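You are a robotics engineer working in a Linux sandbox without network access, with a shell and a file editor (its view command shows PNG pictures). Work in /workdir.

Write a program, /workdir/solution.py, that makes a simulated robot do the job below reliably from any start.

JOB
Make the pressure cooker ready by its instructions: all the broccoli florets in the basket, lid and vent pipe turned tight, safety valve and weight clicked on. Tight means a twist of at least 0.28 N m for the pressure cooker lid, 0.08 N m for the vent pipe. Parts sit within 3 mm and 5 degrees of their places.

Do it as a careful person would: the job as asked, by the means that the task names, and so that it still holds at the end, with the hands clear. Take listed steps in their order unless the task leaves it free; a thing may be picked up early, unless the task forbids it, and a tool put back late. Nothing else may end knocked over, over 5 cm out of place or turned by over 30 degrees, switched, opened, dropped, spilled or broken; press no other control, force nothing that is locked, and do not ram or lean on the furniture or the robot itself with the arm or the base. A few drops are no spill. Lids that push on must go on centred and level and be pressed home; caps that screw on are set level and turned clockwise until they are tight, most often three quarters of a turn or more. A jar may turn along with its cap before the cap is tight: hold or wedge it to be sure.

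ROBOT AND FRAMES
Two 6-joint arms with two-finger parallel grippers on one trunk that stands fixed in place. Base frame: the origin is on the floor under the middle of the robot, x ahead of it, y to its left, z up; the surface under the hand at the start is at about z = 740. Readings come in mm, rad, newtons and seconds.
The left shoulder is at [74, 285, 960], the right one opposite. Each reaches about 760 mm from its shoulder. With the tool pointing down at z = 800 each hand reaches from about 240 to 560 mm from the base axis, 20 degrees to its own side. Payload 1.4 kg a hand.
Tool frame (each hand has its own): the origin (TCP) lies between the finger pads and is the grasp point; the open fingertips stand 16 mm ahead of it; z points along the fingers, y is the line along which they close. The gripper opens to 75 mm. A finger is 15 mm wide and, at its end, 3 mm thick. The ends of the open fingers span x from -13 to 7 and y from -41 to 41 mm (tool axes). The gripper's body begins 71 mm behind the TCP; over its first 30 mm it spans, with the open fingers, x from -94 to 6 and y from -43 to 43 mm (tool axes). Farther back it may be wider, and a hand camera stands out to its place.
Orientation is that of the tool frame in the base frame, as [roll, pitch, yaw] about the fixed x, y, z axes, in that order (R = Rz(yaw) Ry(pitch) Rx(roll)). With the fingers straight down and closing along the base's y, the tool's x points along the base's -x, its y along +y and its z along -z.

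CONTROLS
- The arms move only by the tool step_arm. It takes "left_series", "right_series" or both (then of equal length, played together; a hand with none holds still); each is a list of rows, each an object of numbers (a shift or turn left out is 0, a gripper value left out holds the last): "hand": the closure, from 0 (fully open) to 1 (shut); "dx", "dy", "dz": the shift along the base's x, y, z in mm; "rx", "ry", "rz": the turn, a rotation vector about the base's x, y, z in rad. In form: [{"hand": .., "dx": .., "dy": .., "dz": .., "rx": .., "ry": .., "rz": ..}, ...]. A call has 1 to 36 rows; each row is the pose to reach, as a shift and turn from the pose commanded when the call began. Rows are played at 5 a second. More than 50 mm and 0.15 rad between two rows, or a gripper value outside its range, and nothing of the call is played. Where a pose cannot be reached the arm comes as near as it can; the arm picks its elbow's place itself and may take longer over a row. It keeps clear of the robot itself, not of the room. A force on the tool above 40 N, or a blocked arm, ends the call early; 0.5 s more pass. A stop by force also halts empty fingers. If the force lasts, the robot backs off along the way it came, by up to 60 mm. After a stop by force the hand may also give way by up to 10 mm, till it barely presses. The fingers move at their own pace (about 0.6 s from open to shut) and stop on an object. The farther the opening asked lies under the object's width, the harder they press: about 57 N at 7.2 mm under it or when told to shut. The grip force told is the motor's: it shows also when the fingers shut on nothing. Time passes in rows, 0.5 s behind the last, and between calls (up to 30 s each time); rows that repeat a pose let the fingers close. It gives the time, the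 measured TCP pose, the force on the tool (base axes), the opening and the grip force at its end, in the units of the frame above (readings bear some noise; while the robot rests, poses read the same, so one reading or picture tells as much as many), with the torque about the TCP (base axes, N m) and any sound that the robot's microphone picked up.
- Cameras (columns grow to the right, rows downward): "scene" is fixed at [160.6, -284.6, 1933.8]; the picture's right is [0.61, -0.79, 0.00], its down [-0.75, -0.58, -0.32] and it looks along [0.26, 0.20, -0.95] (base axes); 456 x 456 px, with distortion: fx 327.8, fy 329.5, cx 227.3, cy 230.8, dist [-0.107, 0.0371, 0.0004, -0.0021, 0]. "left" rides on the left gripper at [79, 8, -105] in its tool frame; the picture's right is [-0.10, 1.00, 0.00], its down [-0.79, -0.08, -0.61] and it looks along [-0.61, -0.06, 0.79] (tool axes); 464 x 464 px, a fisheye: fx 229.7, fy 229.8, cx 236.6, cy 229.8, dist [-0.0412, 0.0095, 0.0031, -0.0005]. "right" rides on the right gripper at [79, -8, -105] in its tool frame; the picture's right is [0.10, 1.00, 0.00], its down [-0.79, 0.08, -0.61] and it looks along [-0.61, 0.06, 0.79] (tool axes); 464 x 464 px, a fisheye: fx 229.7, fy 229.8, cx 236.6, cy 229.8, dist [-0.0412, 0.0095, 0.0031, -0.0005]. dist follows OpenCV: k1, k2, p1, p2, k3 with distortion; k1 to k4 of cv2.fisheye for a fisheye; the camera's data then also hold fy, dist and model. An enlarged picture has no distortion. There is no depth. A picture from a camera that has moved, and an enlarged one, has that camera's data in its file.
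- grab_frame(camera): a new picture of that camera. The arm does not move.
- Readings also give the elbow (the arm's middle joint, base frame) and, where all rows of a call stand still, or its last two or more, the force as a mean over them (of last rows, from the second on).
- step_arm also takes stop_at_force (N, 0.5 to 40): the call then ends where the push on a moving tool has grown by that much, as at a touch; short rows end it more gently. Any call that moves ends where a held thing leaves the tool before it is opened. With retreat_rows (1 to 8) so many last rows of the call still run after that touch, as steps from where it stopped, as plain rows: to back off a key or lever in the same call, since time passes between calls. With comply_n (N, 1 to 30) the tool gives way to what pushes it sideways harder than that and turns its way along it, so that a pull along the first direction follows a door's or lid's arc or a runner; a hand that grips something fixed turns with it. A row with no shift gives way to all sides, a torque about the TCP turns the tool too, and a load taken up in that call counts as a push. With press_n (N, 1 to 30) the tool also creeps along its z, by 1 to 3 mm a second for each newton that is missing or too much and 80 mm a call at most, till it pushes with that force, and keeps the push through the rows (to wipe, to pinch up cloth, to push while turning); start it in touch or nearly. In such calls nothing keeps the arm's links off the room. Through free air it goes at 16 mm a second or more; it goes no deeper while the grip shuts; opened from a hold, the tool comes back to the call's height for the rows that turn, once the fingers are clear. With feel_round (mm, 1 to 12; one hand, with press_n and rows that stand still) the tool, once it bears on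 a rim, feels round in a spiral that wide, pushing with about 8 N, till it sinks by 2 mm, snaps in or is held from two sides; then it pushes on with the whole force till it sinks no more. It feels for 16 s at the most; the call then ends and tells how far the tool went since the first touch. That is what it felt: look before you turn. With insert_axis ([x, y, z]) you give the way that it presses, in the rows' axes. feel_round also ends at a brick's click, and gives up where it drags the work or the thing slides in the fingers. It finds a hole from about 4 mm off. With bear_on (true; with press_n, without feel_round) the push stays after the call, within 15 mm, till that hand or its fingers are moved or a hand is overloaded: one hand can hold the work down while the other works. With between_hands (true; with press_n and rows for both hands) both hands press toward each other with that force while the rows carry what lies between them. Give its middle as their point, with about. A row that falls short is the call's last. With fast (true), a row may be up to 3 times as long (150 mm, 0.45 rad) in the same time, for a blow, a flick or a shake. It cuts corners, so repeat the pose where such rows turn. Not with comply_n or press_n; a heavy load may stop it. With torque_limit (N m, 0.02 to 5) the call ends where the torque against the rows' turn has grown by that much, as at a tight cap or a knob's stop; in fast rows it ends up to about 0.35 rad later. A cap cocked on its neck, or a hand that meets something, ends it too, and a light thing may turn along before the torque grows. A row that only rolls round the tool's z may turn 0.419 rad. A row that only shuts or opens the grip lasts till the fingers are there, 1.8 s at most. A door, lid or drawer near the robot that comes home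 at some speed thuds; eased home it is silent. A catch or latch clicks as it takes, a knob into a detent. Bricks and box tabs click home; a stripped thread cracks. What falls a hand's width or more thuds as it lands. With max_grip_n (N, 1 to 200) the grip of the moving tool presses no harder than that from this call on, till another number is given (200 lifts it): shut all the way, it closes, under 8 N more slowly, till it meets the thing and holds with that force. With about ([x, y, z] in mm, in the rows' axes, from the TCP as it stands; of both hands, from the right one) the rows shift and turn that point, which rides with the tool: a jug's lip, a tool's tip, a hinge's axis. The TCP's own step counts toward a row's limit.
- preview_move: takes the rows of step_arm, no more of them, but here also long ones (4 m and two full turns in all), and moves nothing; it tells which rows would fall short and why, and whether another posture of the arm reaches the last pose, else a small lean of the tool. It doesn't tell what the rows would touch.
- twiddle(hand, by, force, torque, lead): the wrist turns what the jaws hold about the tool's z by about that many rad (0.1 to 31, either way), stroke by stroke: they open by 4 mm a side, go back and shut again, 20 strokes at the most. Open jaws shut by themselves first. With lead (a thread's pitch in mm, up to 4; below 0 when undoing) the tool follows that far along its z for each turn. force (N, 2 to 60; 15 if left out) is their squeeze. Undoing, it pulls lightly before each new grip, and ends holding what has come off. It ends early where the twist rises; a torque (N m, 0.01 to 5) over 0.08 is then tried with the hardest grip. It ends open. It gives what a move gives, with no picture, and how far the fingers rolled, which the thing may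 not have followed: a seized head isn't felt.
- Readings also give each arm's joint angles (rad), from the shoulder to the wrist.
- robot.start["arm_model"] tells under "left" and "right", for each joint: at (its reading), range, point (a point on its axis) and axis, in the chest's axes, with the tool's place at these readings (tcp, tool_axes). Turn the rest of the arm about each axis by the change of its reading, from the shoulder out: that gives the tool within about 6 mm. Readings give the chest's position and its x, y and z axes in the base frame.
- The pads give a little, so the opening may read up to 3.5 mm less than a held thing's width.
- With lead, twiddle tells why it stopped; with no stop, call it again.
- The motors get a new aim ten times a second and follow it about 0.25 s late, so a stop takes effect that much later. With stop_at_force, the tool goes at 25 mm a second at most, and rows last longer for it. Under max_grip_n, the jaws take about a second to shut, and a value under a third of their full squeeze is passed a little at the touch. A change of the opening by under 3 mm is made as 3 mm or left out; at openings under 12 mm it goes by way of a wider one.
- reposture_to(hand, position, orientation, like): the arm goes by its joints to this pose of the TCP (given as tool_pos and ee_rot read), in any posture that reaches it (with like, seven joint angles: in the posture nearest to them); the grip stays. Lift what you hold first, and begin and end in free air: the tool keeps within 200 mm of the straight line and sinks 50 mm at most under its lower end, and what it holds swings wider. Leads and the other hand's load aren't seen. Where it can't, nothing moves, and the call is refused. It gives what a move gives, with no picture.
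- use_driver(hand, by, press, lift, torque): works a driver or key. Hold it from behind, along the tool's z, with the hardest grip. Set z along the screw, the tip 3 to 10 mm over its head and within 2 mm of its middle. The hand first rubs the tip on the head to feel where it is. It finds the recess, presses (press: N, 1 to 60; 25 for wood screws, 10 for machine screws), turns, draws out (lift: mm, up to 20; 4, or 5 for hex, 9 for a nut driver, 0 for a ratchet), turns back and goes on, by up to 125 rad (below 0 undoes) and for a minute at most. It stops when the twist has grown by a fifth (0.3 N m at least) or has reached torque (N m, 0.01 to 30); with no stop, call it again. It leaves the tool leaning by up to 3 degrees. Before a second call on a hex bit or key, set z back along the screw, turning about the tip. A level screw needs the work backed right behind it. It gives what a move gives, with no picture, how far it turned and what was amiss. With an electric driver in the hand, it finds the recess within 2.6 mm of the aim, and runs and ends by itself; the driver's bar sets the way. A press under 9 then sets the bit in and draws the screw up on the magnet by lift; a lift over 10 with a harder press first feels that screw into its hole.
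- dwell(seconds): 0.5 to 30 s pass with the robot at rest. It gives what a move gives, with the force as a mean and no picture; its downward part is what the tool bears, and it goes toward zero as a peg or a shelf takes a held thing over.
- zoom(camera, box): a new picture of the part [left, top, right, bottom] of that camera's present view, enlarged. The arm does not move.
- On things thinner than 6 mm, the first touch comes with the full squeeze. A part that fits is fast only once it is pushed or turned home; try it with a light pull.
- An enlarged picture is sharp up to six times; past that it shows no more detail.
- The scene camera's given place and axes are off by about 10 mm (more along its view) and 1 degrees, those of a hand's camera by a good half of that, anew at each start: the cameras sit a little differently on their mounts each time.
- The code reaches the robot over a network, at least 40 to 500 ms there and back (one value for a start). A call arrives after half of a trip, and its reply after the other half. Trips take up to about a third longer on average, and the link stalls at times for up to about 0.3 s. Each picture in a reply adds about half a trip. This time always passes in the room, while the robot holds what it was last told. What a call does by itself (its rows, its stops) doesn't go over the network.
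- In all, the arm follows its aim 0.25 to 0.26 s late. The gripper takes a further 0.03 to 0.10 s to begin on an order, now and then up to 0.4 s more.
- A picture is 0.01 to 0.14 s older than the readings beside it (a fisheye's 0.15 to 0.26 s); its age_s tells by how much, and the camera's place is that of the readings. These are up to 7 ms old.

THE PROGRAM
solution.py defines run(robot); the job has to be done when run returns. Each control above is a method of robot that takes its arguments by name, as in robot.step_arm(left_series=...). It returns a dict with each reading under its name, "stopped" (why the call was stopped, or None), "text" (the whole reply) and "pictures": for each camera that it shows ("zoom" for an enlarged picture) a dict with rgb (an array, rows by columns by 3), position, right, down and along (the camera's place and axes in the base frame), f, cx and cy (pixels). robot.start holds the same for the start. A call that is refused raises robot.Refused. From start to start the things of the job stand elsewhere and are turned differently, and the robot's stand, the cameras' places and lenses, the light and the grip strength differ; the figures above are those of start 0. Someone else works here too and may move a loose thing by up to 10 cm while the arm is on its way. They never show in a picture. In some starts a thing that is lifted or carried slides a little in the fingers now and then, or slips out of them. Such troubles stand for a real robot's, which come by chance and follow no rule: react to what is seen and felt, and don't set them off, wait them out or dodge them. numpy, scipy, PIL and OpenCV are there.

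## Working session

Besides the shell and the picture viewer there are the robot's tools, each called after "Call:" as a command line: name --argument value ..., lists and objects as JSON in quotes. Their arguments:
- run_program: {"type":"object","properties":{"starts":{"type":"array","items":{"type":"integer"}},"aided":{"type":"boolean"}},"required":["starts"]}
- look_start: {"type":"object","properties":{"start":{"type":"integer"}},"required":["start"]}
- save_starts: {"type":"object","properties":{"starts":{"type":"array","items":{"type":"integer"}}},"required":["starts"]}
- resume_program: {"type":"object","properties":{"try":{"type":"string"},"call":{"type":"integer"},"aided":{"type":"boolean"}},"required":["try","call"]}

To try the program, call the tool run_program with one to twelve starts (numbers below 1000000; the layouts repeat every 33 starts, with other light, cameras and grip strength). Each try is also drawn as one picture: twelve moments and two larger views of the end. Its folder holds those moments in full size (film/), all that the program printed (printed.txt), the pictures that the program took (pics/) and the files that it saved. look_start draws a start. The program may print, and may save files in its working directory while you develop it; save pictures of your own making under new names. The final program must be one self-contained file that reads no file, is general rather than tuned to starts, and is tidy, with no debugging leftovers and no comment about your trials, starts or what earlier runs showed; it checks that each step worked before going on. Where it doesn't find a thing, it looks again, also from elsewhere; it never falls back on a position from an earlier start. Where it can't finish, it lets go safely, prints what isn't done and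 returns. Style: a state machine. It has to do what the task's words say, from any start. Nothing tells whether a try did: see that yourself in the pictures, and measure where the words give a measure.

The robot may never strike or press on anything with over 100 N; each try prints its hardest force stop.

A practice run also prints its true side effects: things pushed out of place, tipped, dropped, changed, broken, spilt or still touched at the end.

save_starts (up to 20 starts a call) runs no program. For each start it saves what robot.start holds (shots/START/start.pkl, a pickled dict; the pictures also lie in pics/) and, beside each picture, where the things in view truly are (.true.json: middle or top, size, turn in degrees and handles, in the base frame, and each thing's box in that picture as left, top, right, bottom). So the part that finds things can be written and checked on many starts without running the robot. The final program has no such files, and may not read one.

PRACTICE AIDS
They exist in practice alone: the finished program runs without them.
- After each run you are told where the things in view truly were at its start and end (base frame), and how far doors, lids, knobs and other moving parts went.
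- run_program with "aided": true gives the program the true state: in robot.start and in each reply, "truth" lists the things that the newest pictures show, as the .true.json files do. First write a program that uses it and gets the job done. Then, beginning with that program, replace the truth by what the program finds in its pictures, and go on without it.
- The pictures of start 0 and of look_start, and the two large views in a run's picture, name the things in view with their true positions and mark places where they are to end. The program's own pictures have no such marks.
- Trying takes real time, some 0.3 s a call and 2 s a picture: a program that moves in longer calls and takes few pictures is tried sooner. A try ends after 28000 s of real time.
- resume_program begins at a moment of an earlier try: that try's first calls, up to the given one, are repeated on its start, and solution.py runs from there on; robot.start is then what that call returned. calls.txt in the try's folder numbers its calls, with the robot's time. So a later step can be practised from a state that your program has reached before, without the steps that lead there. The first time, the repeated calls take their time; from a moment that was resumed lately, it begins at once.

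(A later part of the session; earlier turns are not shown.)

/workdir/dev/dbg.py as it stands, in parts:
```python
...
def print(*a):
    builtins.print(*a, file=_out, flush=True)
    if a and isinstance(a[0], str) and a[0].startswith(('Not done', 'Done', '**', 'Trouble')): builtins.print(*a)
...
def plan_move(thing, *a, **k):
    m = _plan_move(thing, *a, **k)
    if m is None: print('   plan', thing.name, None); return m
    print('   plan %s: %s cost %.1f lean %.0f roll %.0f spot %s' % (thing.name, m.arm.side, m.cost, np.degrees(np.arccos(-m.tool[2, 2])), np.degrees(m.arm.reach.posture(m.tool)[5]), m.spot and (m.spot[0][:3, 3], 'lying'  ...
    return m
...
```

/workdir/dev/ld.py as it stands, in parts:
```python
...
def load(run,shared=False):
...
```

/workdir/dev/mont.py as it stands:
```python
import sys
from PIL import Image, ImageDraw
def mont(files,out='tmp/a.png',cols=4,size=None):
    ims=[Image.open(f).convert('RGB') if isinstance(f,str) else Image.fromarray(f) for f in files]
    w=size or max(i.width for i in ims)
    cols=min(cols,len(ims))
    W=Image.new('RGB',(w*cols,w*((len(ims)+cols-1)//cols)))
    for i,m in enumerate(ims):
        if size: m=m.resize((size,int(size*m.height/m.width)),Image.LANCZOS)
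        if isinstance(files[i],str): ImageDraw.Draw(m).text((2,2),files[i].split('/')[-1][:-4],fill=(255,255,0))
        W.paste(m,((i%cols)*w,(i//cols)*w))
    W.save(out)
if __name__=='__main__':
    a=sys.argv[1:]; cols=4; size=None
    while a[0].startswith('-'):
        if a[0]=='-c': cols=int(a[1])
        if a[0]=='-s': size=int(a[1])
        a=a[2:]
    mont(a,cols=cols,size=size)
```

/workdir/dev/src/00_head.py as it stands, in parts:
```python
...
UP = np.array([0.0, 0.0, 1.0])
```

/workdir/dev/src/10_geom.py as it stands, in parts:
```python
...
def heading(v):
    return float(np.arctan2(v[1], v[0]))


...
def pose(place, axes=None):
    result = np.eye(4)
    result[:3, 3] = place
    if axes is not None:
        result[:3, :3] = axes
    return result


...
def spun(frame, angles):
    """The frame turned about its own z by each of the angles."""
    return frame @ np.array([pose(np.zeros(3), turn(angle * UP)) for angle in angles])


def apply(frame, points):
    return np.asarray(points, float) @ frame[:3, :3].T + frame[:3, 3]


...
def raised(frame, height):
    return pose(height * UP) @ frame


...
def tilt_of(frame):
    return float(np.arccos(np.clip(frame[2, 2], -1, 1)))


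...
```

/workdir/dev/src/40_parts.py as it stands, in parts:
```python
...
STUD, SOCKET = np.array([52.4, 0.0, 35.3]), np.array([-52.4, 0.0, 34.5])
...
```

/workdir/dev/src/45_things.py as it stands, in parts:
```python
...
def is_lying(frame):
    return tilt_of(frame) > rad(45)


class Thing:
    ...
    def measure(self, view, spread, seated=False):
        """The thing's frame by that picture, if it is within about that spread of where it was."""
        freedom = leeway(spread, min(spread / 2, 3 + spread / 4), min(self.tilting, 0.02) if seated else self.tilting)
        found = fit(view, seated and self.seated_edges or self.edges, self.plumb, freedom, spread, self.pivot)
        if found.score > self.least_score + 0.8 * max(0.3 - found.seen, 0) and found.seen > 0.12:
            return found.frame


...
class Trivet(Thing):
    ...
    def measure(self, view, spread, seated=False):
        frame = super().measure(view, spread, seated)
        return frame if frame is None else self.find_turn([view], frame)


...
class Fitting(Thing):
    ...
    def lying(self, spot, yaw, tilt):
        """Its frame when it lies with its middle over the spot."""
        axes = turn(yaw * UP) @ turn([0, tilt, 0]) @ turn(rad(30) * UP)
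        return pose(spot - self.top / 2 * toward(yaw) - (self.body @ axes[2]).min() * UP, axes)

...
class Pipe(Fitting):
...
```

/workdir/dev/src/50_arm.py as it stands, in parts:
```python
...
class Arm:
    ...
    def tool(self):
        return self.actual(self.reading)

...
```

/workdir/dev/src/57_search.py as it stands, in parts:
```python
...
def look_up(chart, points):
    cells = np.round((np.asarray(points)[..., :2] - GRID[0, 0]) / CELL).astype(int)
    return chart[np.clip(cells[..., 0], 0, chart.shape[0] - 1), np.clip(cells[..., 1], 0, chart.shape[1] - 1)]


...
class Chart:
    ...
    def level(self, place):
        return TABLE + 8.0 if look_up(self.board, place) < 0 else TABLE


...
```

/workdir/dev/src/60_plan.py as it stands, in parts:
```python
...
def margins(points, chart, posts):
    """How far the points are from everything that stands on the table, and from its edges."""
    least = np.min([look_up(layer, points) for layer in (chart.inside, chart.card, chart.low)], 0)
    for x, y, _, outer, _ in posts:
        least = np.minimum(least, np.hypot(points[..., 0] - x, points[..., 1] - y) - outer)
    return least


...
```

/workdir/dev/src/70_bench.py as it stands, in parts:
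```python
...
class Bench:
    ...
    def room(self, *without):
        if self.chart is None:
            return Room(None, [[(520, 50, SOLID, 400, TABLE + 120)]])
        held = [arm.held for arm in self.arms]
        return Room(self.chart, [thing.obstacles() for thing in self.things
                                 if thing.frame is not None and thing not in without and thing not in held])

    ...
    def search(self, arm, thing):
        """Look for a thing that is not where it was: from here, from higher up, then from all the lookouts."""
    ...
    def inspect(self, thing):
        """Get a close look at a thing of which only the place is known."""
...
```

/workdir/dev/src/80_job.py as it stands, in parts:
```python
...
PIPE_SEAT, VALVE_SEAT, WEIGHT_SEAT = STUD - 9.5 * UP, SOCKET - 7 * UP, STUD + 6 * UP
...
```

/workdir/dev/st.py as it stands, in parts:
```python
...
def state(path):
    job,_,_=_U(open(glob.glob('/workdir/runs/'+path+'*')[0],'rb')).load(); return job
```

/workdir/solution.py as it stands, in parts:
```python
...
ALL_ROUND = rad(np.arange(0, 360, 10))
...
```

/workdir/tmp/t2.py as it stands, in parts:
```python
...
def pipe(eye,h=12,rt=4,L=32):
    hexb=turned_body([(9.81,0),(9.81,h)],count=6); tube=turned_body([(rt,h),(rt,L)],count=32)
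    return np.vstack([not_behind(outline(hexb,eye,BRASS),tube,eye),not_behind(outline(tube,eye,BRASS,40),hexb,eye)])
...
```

```bash
cd /workdir && cat dev/src/50_arm.py; cat dev/st.py dev/mk.sh dev/build.sh dev/dbg.py
```

```text
# ---------------------------------------------------------------- moving one arm

class Arm:
    """One arm with its hand camera. Moves are closed on the readings, which takes out the arm's sag."""

    def __init__(self, robot, side, readings):
        self.robot, self.side, self.readings = robot, side, readings
        foot = np.add(robot.start["arm_model"][side]["point"][0], robot.start["chest position"])
        self.reach = Reach([foot[0], foot[1], robot.start["chest position"][2]])
        self.lens = robot.start["pictures"][side]
        self.mount = inverse(self.reading) @ self.camera_as_told(self.lens)
        self.errors = np.zeros(14)
        self.table_tint = np.zeros(3)
        self.held, self.hold, self.lifted = None, None, False
        self.stopped, self.at_limit, self.clicks, self.failures = None, False, 0, []

    @property
    def reading(self):
        angles = self.readings[self.side + "_ee_rot"]
        return pose(self.readings[self.side + "_tool_pos"], Rotation.from_euler("xyz", angles).as_matrix())

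    @property
    def tool(self):
        return self.actual(self.reading)

    def hinges(self, reading):
        """The axes of the first eight errors: the foot's two tilts and the six joints' offsets."""
        return [(self.reach.foot, axis) for axis in np.eye(3)[:2]] + self.reach.joints(reading)

    def actual(self, reading):
        """Where the tool is when it is read there. Errors 8 to 10 shift the foot, the last three turn the camera."""
        tool = reading
        for (point, axis), error in zip(self.hinges(reading)[::-1], self.errors[7::-1]):
            tool = turned(tool, turn(error * axis), point)
        return shifted(tool, self.errors[8:11])

    def camera(self, tool):
        return tool @ pose(np.zeros(3), turn(self.errors[11:])) @ self.mount

    def as_read(self, tool):
        reading = tool
        for _ in range(3):
            reading = reading @ inverse(self.actual(reading)) @ tool
        return reading

    @property
    def opening(self):
        return self.readings[self.side + "_opening"]

    @property
    def force(self):
        return np.array(self.readings[self.side + "_wrist_force"], float)

    @staticmethod
    def camera_as_told(picture):
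        axes = np.array([picture["right"], picture["down"], picture["along"]], float).T
        return pose(picture["position"], Rotation.from_matrix(axes).as_matrix())

    def call(self, control, **arguments):
        try:
            reply = getattr(self.robot, control)(**arguments)
        except self.robot.Refused as refusal:
            raise Trouble("%s was refused: %s" % (control, refusal))
        self.readings.update({key: value for key, value in reply.items() if key.startswith(("left_", "right_"))})
        self.stopped = reply.get("stopped")
        self.clicks += len(re.findall("heard:.*(?:snap|click)", reply.get("text", "")))
        return reply

    def view(self, box=None):
        if box is None:
            picture = self.call("grab_frame", camera=self.side)["pictures"][self.side]
        else:
            picture = self.call("zoom", camera=self.side, box=[float(edge) for edge in box])["pictures"]["zoom"]
        return View(picture, self)

    def close_view(self, place, radius):
        """An enlarged picture of a ball of that radius."""
        whole = View(self.lens, self)
        half = np.clip(whole.focal[0] * radius / norm(place - whole.eye), whole.size / 12, whole.size / 3)
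        middle = np.clip(whole.project(place), half, whole.size - half)
        return self.view(np.r_[middle - half, middle + half])

    def finger_view(self):
        return self.close_view(apply(self.tool, [0, 0, 5]), 60)

    def calibrate_camera(self, views):
        """Place the camera on the hand by the fingers' outline, which stays sharp in a blend of pictures."""
        view = views[0]
        view.rgb = np.mean([one.rgb for one in views], 0)
        view.clear = np.pad(np.ones((view.size - 6,) * 2, np.uint8), 3)
        fingers = finger_edges(np.mean([one.opening for one in views]))
        shifts = [(*across, along) for across in circle(8, 0, 4)[:, :2] for along in range(-32, 33, 16)]
        fits = [fit(view, lambda eye: fingers, shifted(view.tool, view.camera[:3, :3] @ shift),
                    leeway(14, 14, 0.008, 0.008), search=10) for shift in shifts]
        found = max(fits, key=lambda one: one.score)
        if found.score > 0.5:
            self.mount = inverse(found.frame) @ view.camera
        return found.score > 0.5

    def send(self, start, path, opening=None, **options):
        """Command the steps from the start to each pose of the path."""
        rows = []
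        for step in path:
            change = np.r_[step[:3, 3] - start[:3, 3], turn_vector(step[:3, :3] @ start[:3, :3].T)]
            rows.append(dict(zip(("dx", "dy", "dz", "rx", "ry", "rz"), map(float, change))))
            if opening is not None:
                rows[-1]["hand"] = float(np.clip(1 - opening / FULL_OPENING, 0, 1))
        reply = self.call("step_arm", **{self.side + "_series": rows}, **options)
        self.at_limit = "at its end" in reply.get("text", "")
        return "out of reach" not in reply.get("text", "")

    def play(self, path, opening=None, rest=1, **options):
        """Run through the poses, five a second. True if nothing stopped the arm.

        A joint at its end is freed with a longer first step; a command that the arm cannot follow is taken back.
        """
        path = [self.as_read(step) for step in path]
        while self.at_limit and len(path) > 1 and np.less(gap(path[1], self.reading), (30, 0.12)).all():
            path.pop(0)
        path += path[-1:] * rest
        for first in range(0, len(path), 36):
            part = path[first:first + 36]
            reachable = self.send(self.reading, part, opening, **options)
            lag = gap(self.reading, part[-1])[0]
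            if not self.stopped and lag > (35 if reachable else 15):
                if reachable:
                    self.send(part[-1], [blend(part[-1], self.reading, share) for share in np.linspace(0, 1, 8)])
                self.stopped = "it fell short by %.0f mm" % lag
            if self.stopped:
                return False
        return True

    def paced(self, way, speed):
        """Poses along a way, a fifth of a second apart, with a soft start and stop, and slower at full stretch."""
        way = [blend(a, b, share) for a, b in zip(way, way[1:]) for share in np.arange(4) / 4] + way[-1:]
        _, radius, height, pitch, _, _ = self.reach.posture(np.array([self.as_read(step) for step in way]))
        bends = np.abs(np.diff(self.reach.fold(radius, height, pitch)[3]))
        steps = [gap(a, b) for a, b in zip(way, way[1:])]
        time = np.r_[0, np.cumsum([max(length / speed, 150 * bend / speed, angle / min(0.5, speed / 100))
                                   for (length, angle), bend in zip(steps, bends)])]
        count = int(np.ceil(5 * time[-1])) + 1
        weights = np.minimum(np.minimum(np.arange(count), np.arange(count)[::-1]) + 1, 2)
        places = np.interp(np.cumsum(weights) / weights.sum() * time[-1], time, np.arange(len(way)))
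        return [blend(way[int(at)], way[min(int(at) + 1, len(way) - 1)], at % 1) for at in places]

    def line(self, goal, speed=80.0, **options):
        return self.play(self.paced([self.tool, goal], speed), **options)

    def follow(self, way, speed, opening=None):
        if not self.play(self.paced(way, speed), opening):
            raise Trouble("the %s arm was stopped: %s" % (self.side, self.stopped))

    def steer(self, goal, speed):
        self.follow([self.tool, goal], speed)

    def settle(self, goal, speed=60.0, within=0.8, tries=3):
        """Go straight to the goal and trim until the readings agree with it, but not against something in the way."""
        for _ in range(tries):
            self.steer(goal, speed)
            length, angle = gap(self.tool, goal)
            if length < within and angle < rad(0.8) or self.force @ unit(self.tool[:3, 3] - goal[:3, 3]) > 8:
                break

    def lower(self, goal):
        """Sink to the goal, or until the load meets something."""
        borne = self.force[2]
        for _ in range(3):
            if not self.line(goal, 10.0, stop_at_force=12) or self.force[2] > borne + 3 or self.tool[2, 3] < goal[2, 3] + 0.7:
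                break

    def twist(self, point, angle, step, **options):
        """Turn clockwise about an upright axis through the point, that much a row. Gives the angle that was made."""
        start, before = self.tool, self.reach.posture(self.tool)
        angles = np.r_[0, 0, np.arange(step, angle + step / 2, step)]
        for first in range(0, len(angles), 35):
            if not self.play([shifted(turned(start, turn(-one * UP), point), (self.tool[2, 3] - start[2, 3]) * UP)
                              for one in angles[first:first + 35]], **options):
                break
        change = before - self.reach.posture(self.tool)
        return change[0] + change[5]

    def set_opening(self, opening, **options):
        self.play([self.tool], opening, rest=2, **options)

    def shut(self, squeeze):
        """Close the fingers with that force, until they come no further."""
        for _ in range(4):
            before = self.opening
            self.set_opening(0.0, max_grip_n=squeeze)
            if self.readings[self.side + "_gripper_force"] > 0.6 * min(squeeze, 40) or before - self.opening < 0.5:
                break

    def sweep(self, start, goal):
        """A way that swings about the arm's foot, so that it stays within reach."""
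        a, b = self.reach.posture(start), self.reach.posture(goal)
        length, angle = gap(start, goal)
        count = int(max(length / 25, max(angle, abs(b[5] - a[5])) / 0.15)) + 2
        way = []
        for share in np.linspace(0, 1, count):
            step = self.reach.tool(a + share * (b - a))
            step[2, 3] = start[2, 3] + share * (goal[2, 3] - start[2, 3])
            way.append(step)
        return way

    def drawn_in(self, tools):
        """The poses, moved toward the arm's foot as far as they need to be within reach."""
        drawn, inward = np.array(tools), unit((self.reach.foot - tools[..., :3, 3]) * [1, 1, 0])
        for _ in range(12):
            slack = self.slack(drawn)
            if np.all(slack >= 0):
                break
            drawn[..., :3, 3] += inward * np.where(slack < 0, np.minimum(1.5 - slack, 12), 0)[..., None]
        return np.where((slack < 0)[..., None, None], tools, drawn)

    def slack(self, tools):
        """How far the poses are inside the arm's limits, which hold for the joints as they are read."""
        return self.reach.slack(tools, self.errors[5], self.errors[7])

    def slack_as_read(self, tools):
        """The same with all of the arm's errors, for poses at the very end of its reach."""
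        return np.array([self.reach.slack(self.as_read(tool)) for tool in tools])

    def failures_at(self, tools):
        """For each pose, how often one much like it has come to nothing."""
        return sum((np.linalg.norm(tools[:, :3, 3] - failed[:3, 3], axis=1) < 30)
                   & (np.einsum("nij,ij->n", tools[:, :3, :3], failed[:3, :3]) > 2.9) for failed in self.failures)

    def clearance(self, room, tools, balls):
        """For each pose, how far the forearm and the balls that ride with the tool are from the room."""
        return np.minimum(room.clearance(carried(tools, balls), balls[:, 3:]),
                          room.clearance(self.reach.forearm(tools), FOREARM_BALLS))

    def route(self, goal, room, balls):
        """The lowest way up, across and down that keeps the balls clear of the room."""
        ends, best = np.array([self.tool, goal]), (-np.inf, None)
        heights = np.arange(ends[:, 2, 3].min(), max(TABLE + 330, ends[0, 2, 3] + 1), 15.0)
        rises = np.maximum(heights - ends[:, 2, 3:], 0)
        shafts = np.array([[raised(end, rise) for rise in some] for end, some in zip(ends, rises)])
        shafts[rises > 0] = self.drawn_in(shafts[rises > 0])
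        clear = self.clearance(room, shafts, balls)
        for top in range(len(heights)):
            across = np.array(self.sweep(*shafts[:, top]))
            away = np.linalg.norm(across[:, :3, 3] - ends[:, None, :3, 3], axis=2)
            needed = np.minimum(np.min(np.minimum(clear[:, :1], 18) - 2 + 0.3 * away, 0), 18)
            merit = np.minimum([np.min(self.clearance(room, across, balls) - needed),
                                clear[1, :top + 1].min() - min(clear[1, 0], 8) + 2,
                                2 * (self.slack(across[1:]).min() + 2)], 0).sum()
            if merit > best[0]:
                best = (merit, [*shafts[0, :top], *across, *shafts[1, :top][::-1]])
            if merit >= 0:
                break
        if best[0] < -1: print("   route merit", best[0], clear[:, 0], goal[:3, 3])
        if best[0] < -14:
            self.failures.append(goal)
            raise Trouble("the %s arm finds no clear way" % self.side)
        return best[1]

    def shape(self, opening=None):
        """The balls that fill the hand and what it holds."""
        balls = hand_shape(max(self.opening, opening or 0.0))
        if self.held is None:
            return balls
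        load = self.held.balls()
        load[:, :3] = apply(self.hold, load[:, :3])
        return np.vstack([balls, load])

    def travel(self, goal, room, opening=None):
        self.follow(self.route(goal, room, self.shape(opening)), 170.0 if self.held is None else 120.0, opening)
        if gap(self.tool, goal)[0] > 4:
            self.settle(goal, within=3.0)
# offline: job=state('027_start9/state_148_put_florets')
exec(open('/workdir/dev/ld.py').read())
class _U(pickle.Unpickler):
    def persistent_load(self,k): return None if k=='robot' else globals()[k]
def state(path):
    job,_,_=_U(open(glob.glob('/workdir/runs/'+path+'*')[0],'rb')).load(); return job
#!/bin/bash
# mk.sh [stop_state|-] [resume pickle] : development build
cd /workdir; { [ -n "$1" ] && [ "$1" != - ] && echo "STOP_AT[0]='$1'"; [ -n "$2" ] && echo "RESUME[0]='$(realpath $2)'"; true; } > tmp/opt.py
dev/build.sh dev/dbg.py tmp/opt.py $3
#!/bin/bash
cd /workdir; cat dev/src/*.py "$@" > solution.py; python3 -m py_compile solution.py


# ---- development only
import io, os, pickle, time
np.set_printoptions(precision=1, suppress=True, linewidth=200)
LOG, TAG, TRUTH, CALLS = [], [''], {}, [0]
VERBOSE = 1
import builtins
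_out = open('debug.txt', 'w')
def print(*a):
    builtins.print(*a, file=_out, flush=True)
    if a and isinstance(a[0], str) and a[0].startswith(('Not done', 'Done', '**', 'Trouble')): builtins.print(*a)
_call, _fit, _view = Arm.call, fit, Arm.view
def _logged_call(self, control, **arguments):
    reply = _call(self, control, **arguments)
    CALLS[0] += 1
    if reply.get('stopped'): print('   !! stopped', self.side, reply['stopped'])
    odd = [l for l in reply.get('text', '').split('\n') if l.strip() and not l.startswith(('stops so far', 'left_', 'right_', 'chest', 't:', 'taken', 'left joints', 'right joints', 'truth', 'head pan', 'stopped in')) and control not in ('zoom', 'grab_frame')]
    if odd: print('   ~~', odd)
    if 'pictures' in reply and len(reply['pictures']):
        p = dict(list(reply['pictures'].values())[0])
        p['rgb'] = cv2.imencode('.png', p['rgb'])[1]
        LOG.append(dict(tag=TAG[0], side=self.side, pic=p, tool=self.reading, mount=self.mount.copy(), errors=self.errors.copy(), opening=self.opening, t=reply.get('t'),
                        q=self.readings.get(self.side + '_joint angles'), truth=reply.get('truth'), fits=[], call=CALLS[0], tint=self.table_tint))
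    return reply
Arm.call = _logged_call
def _logged_view(self, box=None):
    view = _view(self, box); view.index = len(LOG) - 1
    return view
Arm.view = _logged_view
def true_near(view, frame, name):
    ts = [t for t in LOG[view.index]['truth'] or [] if name.replace('_', ' ').split()[-1] == t['name'].split()[-1]]
    return min(ts, key=lambda t: norm(np.array(t['centre']) - frame[:3, 3]), default=None)
def fit(view, model, guess, information, search=0.0, height=0.0):
    f = _fit(view, model, guess, information, search, height)
    if TAG[0] != 'look_around' and hasattr(view, 'index') and view.index < len(LOG):
        rows = model(apply(inverse(f.frame), view.eye)); u = view.project(apply(f.frame, rows[:, :3]))
        name = getattr(model, '__name__', '?').replace('_edges', '')
        LOG[view.index]['fits'].append(dict(name=name, pixels=u[view.shows(u)], score=f.score, frame=f.frame, guess=guess))
        if VERBOSE and (f.score > .45 or len(LOG[view.index]['fits']) < 2):
            t = true_near(view, f.frame, name)
            extra = ''
            if t:
                c = apply(f.frame, [0, 0, t['size'][2] / 2]); extra = 'true %s y%.0f t%.0f err %s' % (t['centre'], t['yaw'], t['tilt'], c - t['centre'])
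            print('   #%d %s s%.2f v%.2f at %s tilt %s d %s %s' % (view.index, name, f.score, f.seen, f.place, np.degrees(f.frame[:2, 2]), f.place - guess[:3, 3], extra))
    return f
def save_log():
    pickle.dump(LOG, open('log.pkl', 'wb'))
class _P(pickle.Pickler):
    def persistent_id(self, o):
        if o is self.robot: return 'robot'
        if isinstance(o, type) and globals().get(o.__name__) is o and o.__module__ == __name__: return o.__name__
class _U(pickle.Unpickler):
    def persistent_load(self, k): return self.robot if k == 'robot' else globals()[k]
def dump(robot, job, state):
    with open('state_%03d_%s.pkl' % (CALLS[0], state), 'wb') as f:
        p = _P(f); p.robot = robot; p.dump((job, state, CALLS[0]))
def resume(robot, path):
    u = _U(open(path, 'rb')); u.robot = robot
    job, state, CALLS[0] = u.load()
    print('   resume gap', gap(job.left.reading, pose(robot.start['left_tool_pos'], job.left.reading[:3, :3]))[0])
    job.left.readings.update({k: v for k, v in robot.start.items() if k.startswith(('left_', 'right_'))})
    state = RESUME[1] or state
    return job, state
def _wrap_state(name):
    method = getattr(Job, name)
    def state(self):
        TAG[0] = name; dump(self.left.robot, self, name)
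        print('==', name, 'call', CALLS[0], 'cpu %.0f' % time.process_time())
        if name == STOP_AT[0]: raise SystemExit
        return method(self)
    setattr(Job, name, state)
STOP_AT = [None]
for _n in [n for n, v in list(vars(Job).items()) if callable(v) and v.__code__.co_argcount == 1 and any(('"%s"' % n) in l for l in open('/workdir/dev/src/80_job.py'))]: _wrap_state(_n)
_plan_move = plan_move
def plan_move(thing, *a, **k):
    m = _plan_move(thing, *a, **k)
    if m is None: print('   plan', thing.name, None); return m
    print('   plan %s: %s cost %.1f lean %.0f roll %.0f spot %s' % (thing.name, m.arm.side, m.cost, np.degrees(np.arccos(-m.tool[2, 2])), np.degrees(m.arm.reach.posture(m.tool)[5]), m.spot and (m.spot[0][:3, 3], 'lying' * int(is_lying(m.spot[0])))))
    return m
_shut = Arm.shut
def _logged_shut(self, squeeze):
    a = self.tool; _shut(self, squeeze)
    print('   shut %.1f force %.1f moved %s F %s' % (self.opening, self.readings[self.side + '_gripper_force'], self.tool[:3, 3] - a[:3, 3], self.force))
Arm.shut = _logged_shut
_run = run
RESUME = [None, None]
def run(robot):
    try:
        if RESUME[0]:
            job, state = resume(robot, RESUME[0])
            if 'carry_out' in globals(): carry_out(job, state)
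            else:
                while state != 'stop': state = getattr(job, state)()
        else: _run(robot)
    except SystemExit: pass
    except Exception:
        import traceback; print(' ', traceback.format_exc()); print('**', traceback.format_exc()[-300:])
    finally: save_log()

_fm = Floret.measure
def _floret_measure(self, view, spread):
    f = _fm(self, view, spread)
    t = f is not None and true_near(view, f, 'floret')
    print('   #%d floret' % view.index, None if f is None else (f[:3, 3], round(np.degrees(heading(f[:, 0])))), t and (t['centre'], t['yaw'] + 90, t['tilt'], apply(inverse(f), t['centre'])))
    if f is not None: LOG[view.index]['fits'].append(dict(name='floret', pixels=view.project(apply(f, [(x, 0, 21) for x in range(-38, 13, 2)] + [(0, y, 21) for y in range(-23, 24, 2)])), score=1, frame=f))
    return f
Floret.measure = _floret_measure


def say(arm,tag):
    print('  ',tag,'z %.1f'%arm.tool[2,3],arm.tool[:2,3],'F',arm.force,'T',np.array(arm.readings[arm.side+'_wrist_torque'])*1000,'roll %.0f'%np.degrees(arm.reach.posture(arm.tool)[5]),'open %.1f'%arm.opening)
def truth(arm,*names):
    arm.view(); print('   truth',[(t['name'].split()[-1],t['centre'],t['yaw'],t['tilt']) for t in LOG[-1]['truth'] or [] if t['name'].split()[-1] in names])
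MOST_TROUBLES = 4
_call2 = Arm.call
def _capped(self, control, **a):
    if CALLS[0] > CAP[0]: print('** call cap'); raise SystemExit
    return _call2(self, control, **a)
CAP = [1000]
Arm.call = _capped
```

```bash
cd /workdir && cat dev/ld.py dev/refit.py | head -60; ls runs/038_start12/*.pkl runs/038_start14/*.pkl runs/038_start17/*.pkl | sed 's/.*runs.//' | tr '\n' ' '; cat > tmp/c1.py <<'E'
exec(open('dev/st.py').read())
import time
job=state('038_start12/state_327_put_pipe')
print(job.pipe.place, np.degrees(tilt_of(job.pipe.frame)), job.pipe.fitted, job.pipe.level)
lid=job.lid; th=job.pipe
mouths=spun(pose(STUD),ALL_ROUND)
t=time.time()
m=plan_move(th,job.arms,job.room(th),lid.frame@raised(mouths,-th.depth))
print(time.time()-t, m and (m.arm.side,m.cost,m.tool,m.spot))
E
python3 tmp/c1.py
```

```text
import sys, pickle, glob; sys.path.insert(0,'/workdir'); sys.path.insert(0,'/workdir/dev')
import numpy as np, cv2
np.set_printoptions(precision=2, suppress=True, linewidth=200)
for f in sorted(glob.glob('/workdir/dev/src/*.py')): exec(compile(open(f).read(),f,'exec'))
from mont import mont
class FakeArm(Arm):
    reading=None; opening=None
    def __init__(self,side,mount,errors=None):
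        self.side=side; self.reach=Reach([60,300 if side=='left' else -300,960]); self.mount=mount; self.errors=np.zeros(14) if errors is None else errors
def load(run,shared=False):
    L=pickle.load(open('/workdir/runs/%s/log.pkl'%run,'rb')); arms={}
    for e in L:
        if 'pic' not in e: continue
        e['pic']['rgb']=cv2.imdecode(e['pic']['rgb'],1); e['run']=run
        a=arms.setdefault(e['side'],FakeArm(e['side'],e['mount'])) if shared else FakeArm(e['side'],e['mount'],e.get('errors'))
        a.reading=e['tool']; a.opening=e['opening']; e['arm']=a
        e['v']=View(e['pic'],a)
    return L
def truths(L):
    T={}
    for e in L:
        for t in e['truth'] or []: T[(t['name'].split()[-1] if 'board' not in t['name'] else t['name'].split()[1],tuple(t['centre']))]=t
    return T
def dots(im,v,X,col=(0,255,0),S=1):
    for u in v.project(X):
        if np.all(np.abs(u)<5000):
            u=np.round((u+.5)*S-.5).astype(int)
            if 0<=u[0]<im.shape[1] and 0<=u[1]<im.shape[0]: im[u[1],u[0]]=col
def bright(rgb,S=1):
    im=cv2.resize(rgb,None,fx=S,fy=S,interpolation=cv2.INTER_CUBIC) if S!=1 else rgb
    return (255*(im/255.)**.7).astype(np.uint8)
# refit logged fits with other models: cases(name) -> (view, logged fit, truth)
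from ld import *
import os
def cases(name,runs,least=0.3,near=25):
    out=[]
    for r in runs:
        L=load(r)
        for i,e in enumerate(L):
            fs=[f for f in e.get('fits',[]) if f['name']==name]
            if not fs: continue
            f=max(fs,key=lambda f:f['score'])
            ts=[t for t in e['truth'] or [] if t['name'].split()[-1]==name]
            if not ts: continue
            t=ts[0]; c=apply(f['frame'],[0,0,t['size'][2]/2])
            if norm(c-t['centre'])<near: out.append((r,i,e['v'],f,t))
    return out
def sheet(items,cols=5,S=300):
    ims=[]
    for v,pts,label in items:
        u=v.project(pts); lo,hi=u.min(0),u.max(0); c=(lo+hi)/2; h=max(hi-lo)*.65; k=S/(2*h)
        M=np.array([[k,0,S/2-k*c[0]],[0,k,S/2-k*c[1]]]); im=bright(cv2.warpAffine(v.rgb,M,(S,S),flags=cv2.INTER_CUBIC))
        for p in u[v.shows(u)]@M[:,:2].T+M[:,2]: cv2.circle(im,(int(round(p[0])),int(round(p[1]))),1,(0,255,0),-1)
        cv2.putText(im,label,(3,13),0,.45,(255,255,0),1); ims.append(im)
    while len(ims)%cols: ims.append(0*ims[0])
    cv2.imwrite('/workdir/tmp/a.png',np.vstack([np.hstack(ims[i:i+cols]) for i in range(0,len(ims),cols)])[...,::-1])
038_start12/log.pkl 038_start12/state_000_look_around.pkl 038_start12/state_032_clear_way.pkl 038_start12/state_032_draw_lid.pkl 038_start12/state_070_slide_pot.pkl 038_start12/state_086_put_trivet.pkl 038_start12/state_117_put_basket.pkl 038_start12/state_167_put_florets.pkl 038_start12/state_193_put_florets.pkl 038_start12/state_220_put_florets.pkl 038_start12/state_241_put_florets.pkl 038_start12/state_243_put_ring.pkl 038_start12/state_283_put_lid.pkl 038_start12/state_305_tighten_lid.pkl 038_start12/state_319_put_pipe.pkl 038_start12/state_322_recover.pkl 038_start12/state_325_put_pipe.pkl 038_start12/state_325_recover.pkl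 038_start12/state_327_put_pipe.pkl 038_start12/state_327_recover.pkl 038_start12/state_329_finish.pkl 038_start12/state_329_put_pipe.pkl 038_start14/log.pkl 038_start14/state_000_look_around.pkl 038_start14/state_032_clear_way.pkl 038_start14/state_032_draw_lid.pkl 038_start14/state_051_slide_pot.pkl 038_start14/state_068_put_trivet.pkl 038_start14/state_082_recover.pkl 038_start14/state_095_clear_way.pkl 038_start14/state_095_slide_pot.pkl 038_start14/state_108_put_trivet.pkl 038_start14/state_136_put_basket.pkl 038_start14/state_159_put_florets.pkl 038_start14/state_184_put_florets.pkl 038_start14/state_211_put_florets.pkl 038_start14/state_237_put_florets.pkl 038_start14/state_239_put_ring.pkl 038_start14/state_286_put_lid.pkl 038_start14/state_300_recover.pkl 038_start14/state_310_put_lid.pkl 038_start14/state_332_tighten_lid.pkl 038_start14/state_345_put_pipe.pkl 038_start14/state_446_recover.pkl 038_start14/state_448_put_pipe.pkl 038_start14/state_483_recover.pkl 038_start14/state_488_put_pipe.pkl 038_start14/state_530_recover.pkl 038_start14/state_532_finish.pkl 038_start17/log.pkl 038_start17/state_000_look_around.pkl 038_start17/state_032_clear_way.pkl 038_start17/state_032_draw_lid.pkl 038_start17/state_060_slide_pot.pkl 038_start17/state_075_put_trivet.pkl 038_start17/state_116_put_basket.pkl 038_start17/state_142_put_florets.pkl 038_start17/state_162_put_florets.pkl 038_start17/state_186_recover.pkl 038_start17/state_191_put_florets.pkl 038_start17/state_193_put_florets.pkl 038_start17/state_199_recover.pkl 038_start17/state_202_put_florets.pkl 038_start17/state_202_recover.pkl 038_start17/state_204_finish.pkl 038_start17/state_204_put_florets.pkl [ 282.21 -286.14  747.9 ] 91.22338106490888 True 740.0
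9.417596101760864 ('right', np.float64(36.3551833277503), array([[  -0.99,   -0.15,    0.02,  276.04],
       [  -0.15,    0.99,    0.  , -287.09],
       [  -0.02,   -0.  ,   -1.  ,  759.27],
       [   0.  ,    0.  ,    0.  ,    1.  ]]), (array([[  0.5 ,   0.87,  -0.  , 292.  ],
       [  0.17,  -0.1 ,  -0.98,  94.  ],
       [ -0.85,   0.49,  -0.2 , 758.73],
       [  0.  ,   0.  ,   0.  ,   1.  ]]), np.float64(748.0)))
```

```bash
cd /workdir && cat > tmp/c2.py <<'E'
import pickle,glob,re,numpy as np
seen={}
for r in sorted(glob.glob('runs/0[23]*_start*/log.pkl'))[::-1]:
    s=int(re.search(r'start(\d+)',r).group(1))%33
    if s in seen: continue
    try: L=pickle.load(open(r,'rb'))
    except Exception as e: continue
    T={}
    for e in L[:20]:
        for t in e.get('truth') or []:
            T[(t['name'],tuple(t['centre']))]=t
    if len(T)<11: continue
    seen[s]=T
for s in sorted(seen):
    out=[]
    for (n,c),t in sorted(seen[s].items()):
        k=n.split()[-1]
        if k in('pipe','valve','weight','floret'): out.append('%s(%d,%d)'%(k[0],c[0],c[1])+('y%d'%t['yaw'] if k=='pipe' else ''))
    print(s,' '.join(out))
E
python3 tmp/c2.py
```

```text
0 f(265,-39) f(330,85) f(359,-73) w(401,-542) v(292,248) p(304,-307)y-84
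1 f(423,-71) f(430,10) f(430,85) w(431,-359) v(466,430) p(486,-396)y150
2 f(380,85) f(380,160) f(380,235) w(447,-274) v(362,582) p(361,-196)y-21
3 f(313,81) f(330,160) f(330,235) w(388,-223) v(494,583) p(505,-37)y-71
4 f(276,70) f(330,135) f(345,-25) w(353,-319) v(522,322) p(405,-336)y-108
5 f(300,-15) f(330,60) f(330,135) w(343,-316) v(313,466) p(360,-265)y21
6 f(379,182) f(398,109) f(416,37) w(419,-361) v(580,349) p(390,-226)y68
7 f(412,84) f(430,160) f(430,235) w(378,-192) v(398,560) p(420,-239)y-170
8 f(329,0) f(330,-65) f(330,85) w(321,-392) v(371,356) p(395,-352)y-13
9 f(365,-71) f(365,4) f(365,79) w(449,-391) v(351,377) p(397,-333)y-175
10 f(271,182) f(272,32) f(272,107) w(333,-318) v(227,453) p(338,-234)y-5
11 f(430,-15) f(430,60) f(430,135) w(456,-341) v(513,461) p(445,-260)y116
12 f(280,-15) f(280,60) f(280,135) w(332,-335) v(452,228) p(270,-284)y-170
13 f(430,-115) f(430,-40) f(430,35) w(491,-454) v(509,428) p(416,-415)y-137
14 f(252,-53) f(303,6) f(308,81) w(295,-410) v(339,458) p(368,-410)y-89
15 f(411,148) f(453,230) f(459,80) w(544,-376) v(399,445) p(490,-168)y22
16 f(260,153) f(280,235) f(298,81) w(347,-158) v(238,406) p(280,-250)y-112
17 f(243,162) f(280,235) f(299,79) w(269,-258) v(377,660) p(226,-98)y75
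```

```bash
cd /workdir && nproc && cat > tmp/c3.py <<'E'
import os; os.environ['OMP_NUM_THREADS']='1'; os.environ['OPENBLAS_NUM_THREADS']='1'
exec(open('dev/st.py').read())
import time,sys
name,kind,seed,n=sys.argv[1],sys.argv[2],int(sys.argv[3]),int(sys.argv[4])
job=state(name); rng=np.random.default_rng(seed)
for a in job.arms: a.failures=[]
lid=job.lid; th={'p':job.pipe,'w':job.weight,'v':job.valve}[kind]
box={'p':(222,300,-420,-30),'w':(230,330,-550,-150),'v':(215,330,220,680)}[kind]
mouth={'p':STUD,'w':PIPE_SEAT+32*UP,'v':SOCKET}[kind]
done=0
while done<n:
    p=np.array([rng.uniform(*box[:2]),rng.uniform(*box[2:]),740.])
    room=job.room(th)
    if margins(p[None,:2],job.chart,room.posts)[0]<24 or abs(look_up(job.chart.board,p[None,:2])[0])<20: continue
    p[2]=job.chart.level(p); th.level=p[2]; yaw=rng.uniform(-np.pi,np.pi)
    th.frame=th.lying(p,yaw,np.pi/2) if kind=='p' else pose(p)
    t=time.time()
    m=plan_move(th,job.arms,room,lid.frame@raised(spun(pose(mouth),ALL_ROUND),-th.depth)); done+=1
    print(kind,p[:2].round(),round(np.degrees(yaw)),'%.0fs'%(time.time()-t), m and '%s %.0f lean %.0f %s'%(m.arm.side,m.cost,np.degrees(np.arccos(-m.tool[2,2])),m.spot and (m.spot[0][:2,3].round(),bool(is_lying(m.spot[0])))),flush=True)
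E
(python3 tmp/c3.py 038_start12/state_319_put_pipe p 1 14 > tmp/o1 & python3 tmp/c3.py 038_start14/state_345_put_pipe p 2 14 > tmp/o2 & python3 tmp/c3.py 038_start12/state_319_put_pipe w 3 10 > tmp/o3 & python3 tmp/c3.py 038_start12/state_319_put_pipe v 4 14 > tmp/o4; wait); cat tmp/o1 tmp/o2 tmp/o3 tmp/o4
```

```text
2
p [ 246. -255.] 118 15s right 36 lean 0 (array([292.,  94.]), True)
p [ 254. -206.] -170 14s right 37 lean 15 (array([292.,  49.]), True)
p [ 281. -210.] -61 14s right 37 lean 0 (array([292.,  94.]), True)
p [ 283. -302.] -17 14s right 38 lean 0 (array([281., 134.]), True)
p [ 232. -263.] -107 14s right 21 lean 47 (array([283., -12.]), False)
p [ 242. -127.] -79 10s right 17 lean 45 (array([283., -12.]), False)
p [ 297. -137.] 15 10s right 21 lean 35 (array([292., 123.]), False)
p [ 244. -357.] 169 10s right 38 lean 15 (array([292.,  49.]), True)
p [ 262. -375.] 44 10s right 39 lean 0 (array([281., 134.]), True)
p [ 283. -181.] 150 10s right 36 lean 0 (array([292.,  94.]), True)
p [ 225. -214.] -15 10s right 19 lean 35 (array([292., 123.]), False)
p [ 227. -170.] 127 10s right 37 lean 15 (array([292.,  49.]), True)
p [ 268. -319.] 122 10s right 25 lean 42 (array([283., -12.]), False)
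p [ 262. -221.] 91 10s left 17 lean 45 (array([283., -12.]), False)
p [ 242. -304.] 113 16s left 24 lean 42 (array([310., -57.]), False)
p [ 229. -186.] 82 14s right 18 lean 35 (array([319.,  69.]), False)
p [ 237. -398.] -81 15s right 38 lean 0 (array([339., -32.]), True)
p [ 273. -201.] -126 15s right 36 lean 0 (array([310.,  40.]), True)
p [ 256. -159.] -28 14s right 18 lean 35 (array([319.,  69.]), False)
p [ 275. -267.] -113 10s right 18 lean 45 (array([310., -57.]), False)
p [ 249. -221.] 141 11s right 37 lean 15 (array([310.,  40.]), True)
p [ 282. -296.] 153 11s right 36 lean 0 (array([310.,  40.]), True)
p [ 259. -149.] -141 10s right 35 lean 0 (array([310.,  40.]), True)
p [ 230. -341.] 138 11s right 37 lean 15 (array([310.,  40.]), True)
p [ 272. -261.] 6 10s right 18 lean 35 (array([319.,  69.]), False)
p [ 261. -150.] -58 11s right 19 lean 35 (array([319.,  69.]), False)
p [ 263. -336.] -144 11s right 36 lean 0 (array([310.,  40.]), True)
p [ 287. -270.] 171 10s right 36 lean 0 (array([310.,  40.]), True)
w [ 239. -455.] 108 9s right 15 lean 0 (array([292.,  78.]), False)
w [ 288. -512.] -24 7s right 15 lean 0 (array([292.,  78.]), False)
w [ 278. -486.] 84 7s right 14 lean 0 (array([292.,  78.]), False)
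w [ 241. -394.] 6 8s right 14 lean 0 (array([292.,  78.]), False)
w [ 304. -167.] -78 0s left 7 lean 0 None
w [ 259. -549.] 170 8s right 17 lean 45 (array([292., 123.]), False)
w [ 260. -424.] 141 8s right 14 lean 0 (array([292.,  78.]), False)
w [ 289. -361.] 98 8s right 13 lean 0 (array([292.,  78.]), False)
w [ 233. -267.] -45 8s right 17 lean 15 (array([292.,  33.]), False)
w [ 323. -467.] 47 8s right 13 lean 0 (array([292.,  78.]), False)
v [315. 470.] 145 0s left 0 lean 0 None
v [270. 418.] 104 0s left 0 lean 0 None
v [326. 647.] -116 0s left 0 lean 0 None
v [285. 544.] 159 0s left 0 lean 0 None
v [272. 447.] 0 0s left 0 lean 0 None
v [241. 460.] 51 0s left 1 lean 0 None
v [323. 488.] -84 0s left 0 lean 0 None
v [240. 539.] 97 0s left 0 lean 0 None
v [237. 432.] -50 0s left 1 lean 0 None
v [235. 322.] 167 0s left 1 lean 0 None
v [320. 467.] 115 0s left 0 lean 0 None
v [247. 393.] -55 0s left 1 lean 0 None
v [272. 660.] 145 0s left 0 lean 0 None
v [260. 361.] 111 0s left 1 lean 0 None
```

```bash
cd /workdir && cat > tmp/ed.py <<'E'
import sys; sys.path.insert(0,'/workdir/dev')
from sub import *
f='70_bench'
import inspect
print(inspect.getsource(sub))
E
python3 tmp/ed.py; cat > tmp/c4.py <<'E'
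exec(open('dev/ld.py').read())
L=load('038_start14')
for i,e in enumerate(L):
    if i<95 or e['tag']!='put_pipe': continue
    fs=[f for f in e['fits'] if f['name']=='pipe']
    ts=[t for t in e['truth'] or [] if t['name'].split()[-1]=='pipe']
    if not fs or not ts: continue
    t=ts[0]
    if not 60<t['tilt']<120 or t['centre'][2]>765: continue
    f=max(fs,key=lambda f:f['score'])
    p=Pipe(); p.level=748. if t['centre'][2]>752 else 740.
    p.frame=pose([*f['guess'][:2,3],p.level]); p.frame=pose([*apply(f['guess'],[0,0,16])[:2],p.level]); p.fitted=False
    e['v'].arm.table_tint=e['tint'] if hasattr(e['v'],'arm') else None
    e['arm'].table_tint=e['tint']
    r=p.measure(e['v'],15)
    print(i,e['side'],'old %.2f'%f['score'],t['centre'],t['yaw'],t['tilt'],'->',None if r is None else (apply(r,[0,0,16]).round(1),round(np.degrees(heading(r[:,2]))),round(np.degrees(tilt_of(r)))))
E
python3 tmp/c4.py
```

```text
def sub(f,a,b,n=1):
    p='/workdir/dev/src/'+f.removesuffix('.py')+'.py'; s=open(p).read(); assert a in s,(f,a[:60]); open(p,'w').write(s.replace(a,b,n))

95 right old 0.60 [368.0, -410.0, 748.0] -89.0 90 -> (array([ 372.1, -412.7,  748. ]), -89, 89)
96 right old 0.58 [368.0, -410.0, 748.0] -89.0 90 -> (array([ 372.6, -411.7,  747.9]), -89, 89)
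99 left old 0.30 [304.0, -57.0, 755.0] 91.0 102 -> (array([309.6, -61.6, 757.2]), 90, 103)
102 right old 0.36 [304.0, -57.0, 755.0] 91.0 102 -> (array([310.1, -56.3, 753.7]), 90, 102)
103 left old 0.31 [304.0, -57.0, 755.0] 91.0 102 -> (array([309.5, -61.7, 757. ]), 90, 102)
106 right old 0.35 [304.0, -57.0, 755.0] 91.0 102 -> (array([310.9, -56.8, 753.7]), 90, 102)
107 left old 0.30 [304.0, -57.0, 755.0] 91.0 102 -> (array([309.5, -59.3, 754.4]), 90, 102)
110 right old 0.36 [304.0, -57.0, 755.0] 91.0 102 -> (array([311. , -57.3, 753.6]), 90, 102)
111 right old 0.35 [304.0, -57.0, 755.0] 91.0 102 -> (array([309.6, -56.3, 754.3]), 91, 102)
112 right old 0.28 [304.0, -57.0, 755.0] 91.0 102 -> (array([309.5, -56.6, 755.9]), 91, 102)
114 right old 0.37 [304.0, -57.0, 755.0] 91.0 102 -> (array([311. , -56.8, 753.8]), 90, 102)
115 left old 0.30 [304.0, -57.0, 755.0] 91.0 102 -> (array([309.7, -61.8, 757.1]), 90, 102)
118 right old 0.36 [304.0, -57.0, 755.0] 91.0 102 -> (array([310.5, -56.5, 753.8]), 91, 102)
119 left old 0.30 [304.0, -57.0, 755.0] 91.0 102 -> (array([309.1, -59.3, 754.2]), 90, 102)
121 right old 0.37 [304.0, -57.0, 755.0] 91.0 102 -> (array([310.3, -56.3, 753.6]), 91, 102)
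122 right old 0.35 [304.0, -57.0, 755.0] 91.0 102 -> (array([309.7, -55.9, 754.1]), 90, 102)
123 right old 0.29 [304.0, -57.0, 755.0] 91.0 102 -> (array([309.6, -57. , 756.3]), 91, 102)
125 right old 0.37 [304.0, -57.0, 755.0] 91.0 102 -> (array([311.2, -57.1, 753.5]), 90, 102)
126 left old 0.30 [304.0, -57.0, 755.0] 91.0 102 -> (array([309.4, -61.7, 757. ]), 90, 102)
129 right old 0.35 [304.0, -57.0, 755.0] 91.0 102 -> (array([311. , -56.9, 753.7]), 90, 102)
130 left old 0.29 [304.0, -57.0, 755.0] 91.0 102 -> (array([309.5, -59. , 754.4]), 90, 102)
133 right old 0.36 [304.0, -57.0, 755.0] 91.0 102 -> (array([311. , -56.6, 753.5]), 90, 102)
134 right old 0.35 [304.0, -57.0, 755.0] 91.0 102 -> (array([309.3, -56.4, 754.3]), 91, 102)
135 right old 0.30 [304.0, -57.0, 755.0] 91.0 102 -> (array([310.1, -57.8, 756.1]), 91, 102)
137 right old 0.37 [304.0, -57.0, 755.0] 91.0 102 -> (array([311. , -56.9, 753.7]), 90, 102)
138 left old 0.30 [304.0, -57.0, 755.0] 91.0 102 -> (array([310.1, -61.7, 756.8]), 90, 102)
141 right old 0.37 [304.0, -57.0, 755.0] 91.0 102 -> (array([310.6, -56.7, 753.7]), 91, 102)
142 left old 0.30 [304.0, -57.0, 755.0] 91.0 102 -> (array([309.3, -59.4, 754.4]), 90, 102)
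145 right old 0.36 [304.0, -57.0, 755.0] 91.0 102 -> (array([310.8, -56.6, 753.9]), 90, 102)
146 right old 0.39 [304.0, -57.0, 755.0] 91.0 102 -> (array([309.7, -59.3, 756.5]), 91, 101)
148 right old 0.34 [304.0, -57.0, 755.0] 91.0 102 -> (array([310.4, -56.8, 753.6]), 90, 102)
149 right old 0.28 [304.0, -57.0, 755.0] 91.0 102 -> (array([309.5, -56.8, 755.7]), 91, 102)
151 right old 0.36 [304.0, -57.0, 755.0] 91.0 102 -> (array([311.2, -57.2, 753.6]), 90, 102)
152 left old 0.29 [304.0, -57.0, 755.0] 91.0 102 -> (array([308.9, -62.1, 757.2]), 89, 103)
155 right old 0.36 [304.0, -57.0, 755.0] 91.0 102 -> (array([311.2, -57. , 753.7]), 90, 102)
156 left old 0.30 [304.0, -57.0, 755.0] 91.0 102 -> (array([309.6, -59.1, 754.1]), 90, 102)
158 right old 0.36 [304.0, -57.0, 755.0] 91.0 102 -> (array([311. , -56.9, 753.5]), 90, 102)
159 right old 0.38 [304.0, -57.0, 755.0] 91.0 102 -> (array([309.9, -59.4, 756.5]), 91, 101)
160 right old 0.38 [304.0, -57.0, 755.0] 91.0 102 -> (array([310.5, -59.6, 758. ]), 90, 101)
```

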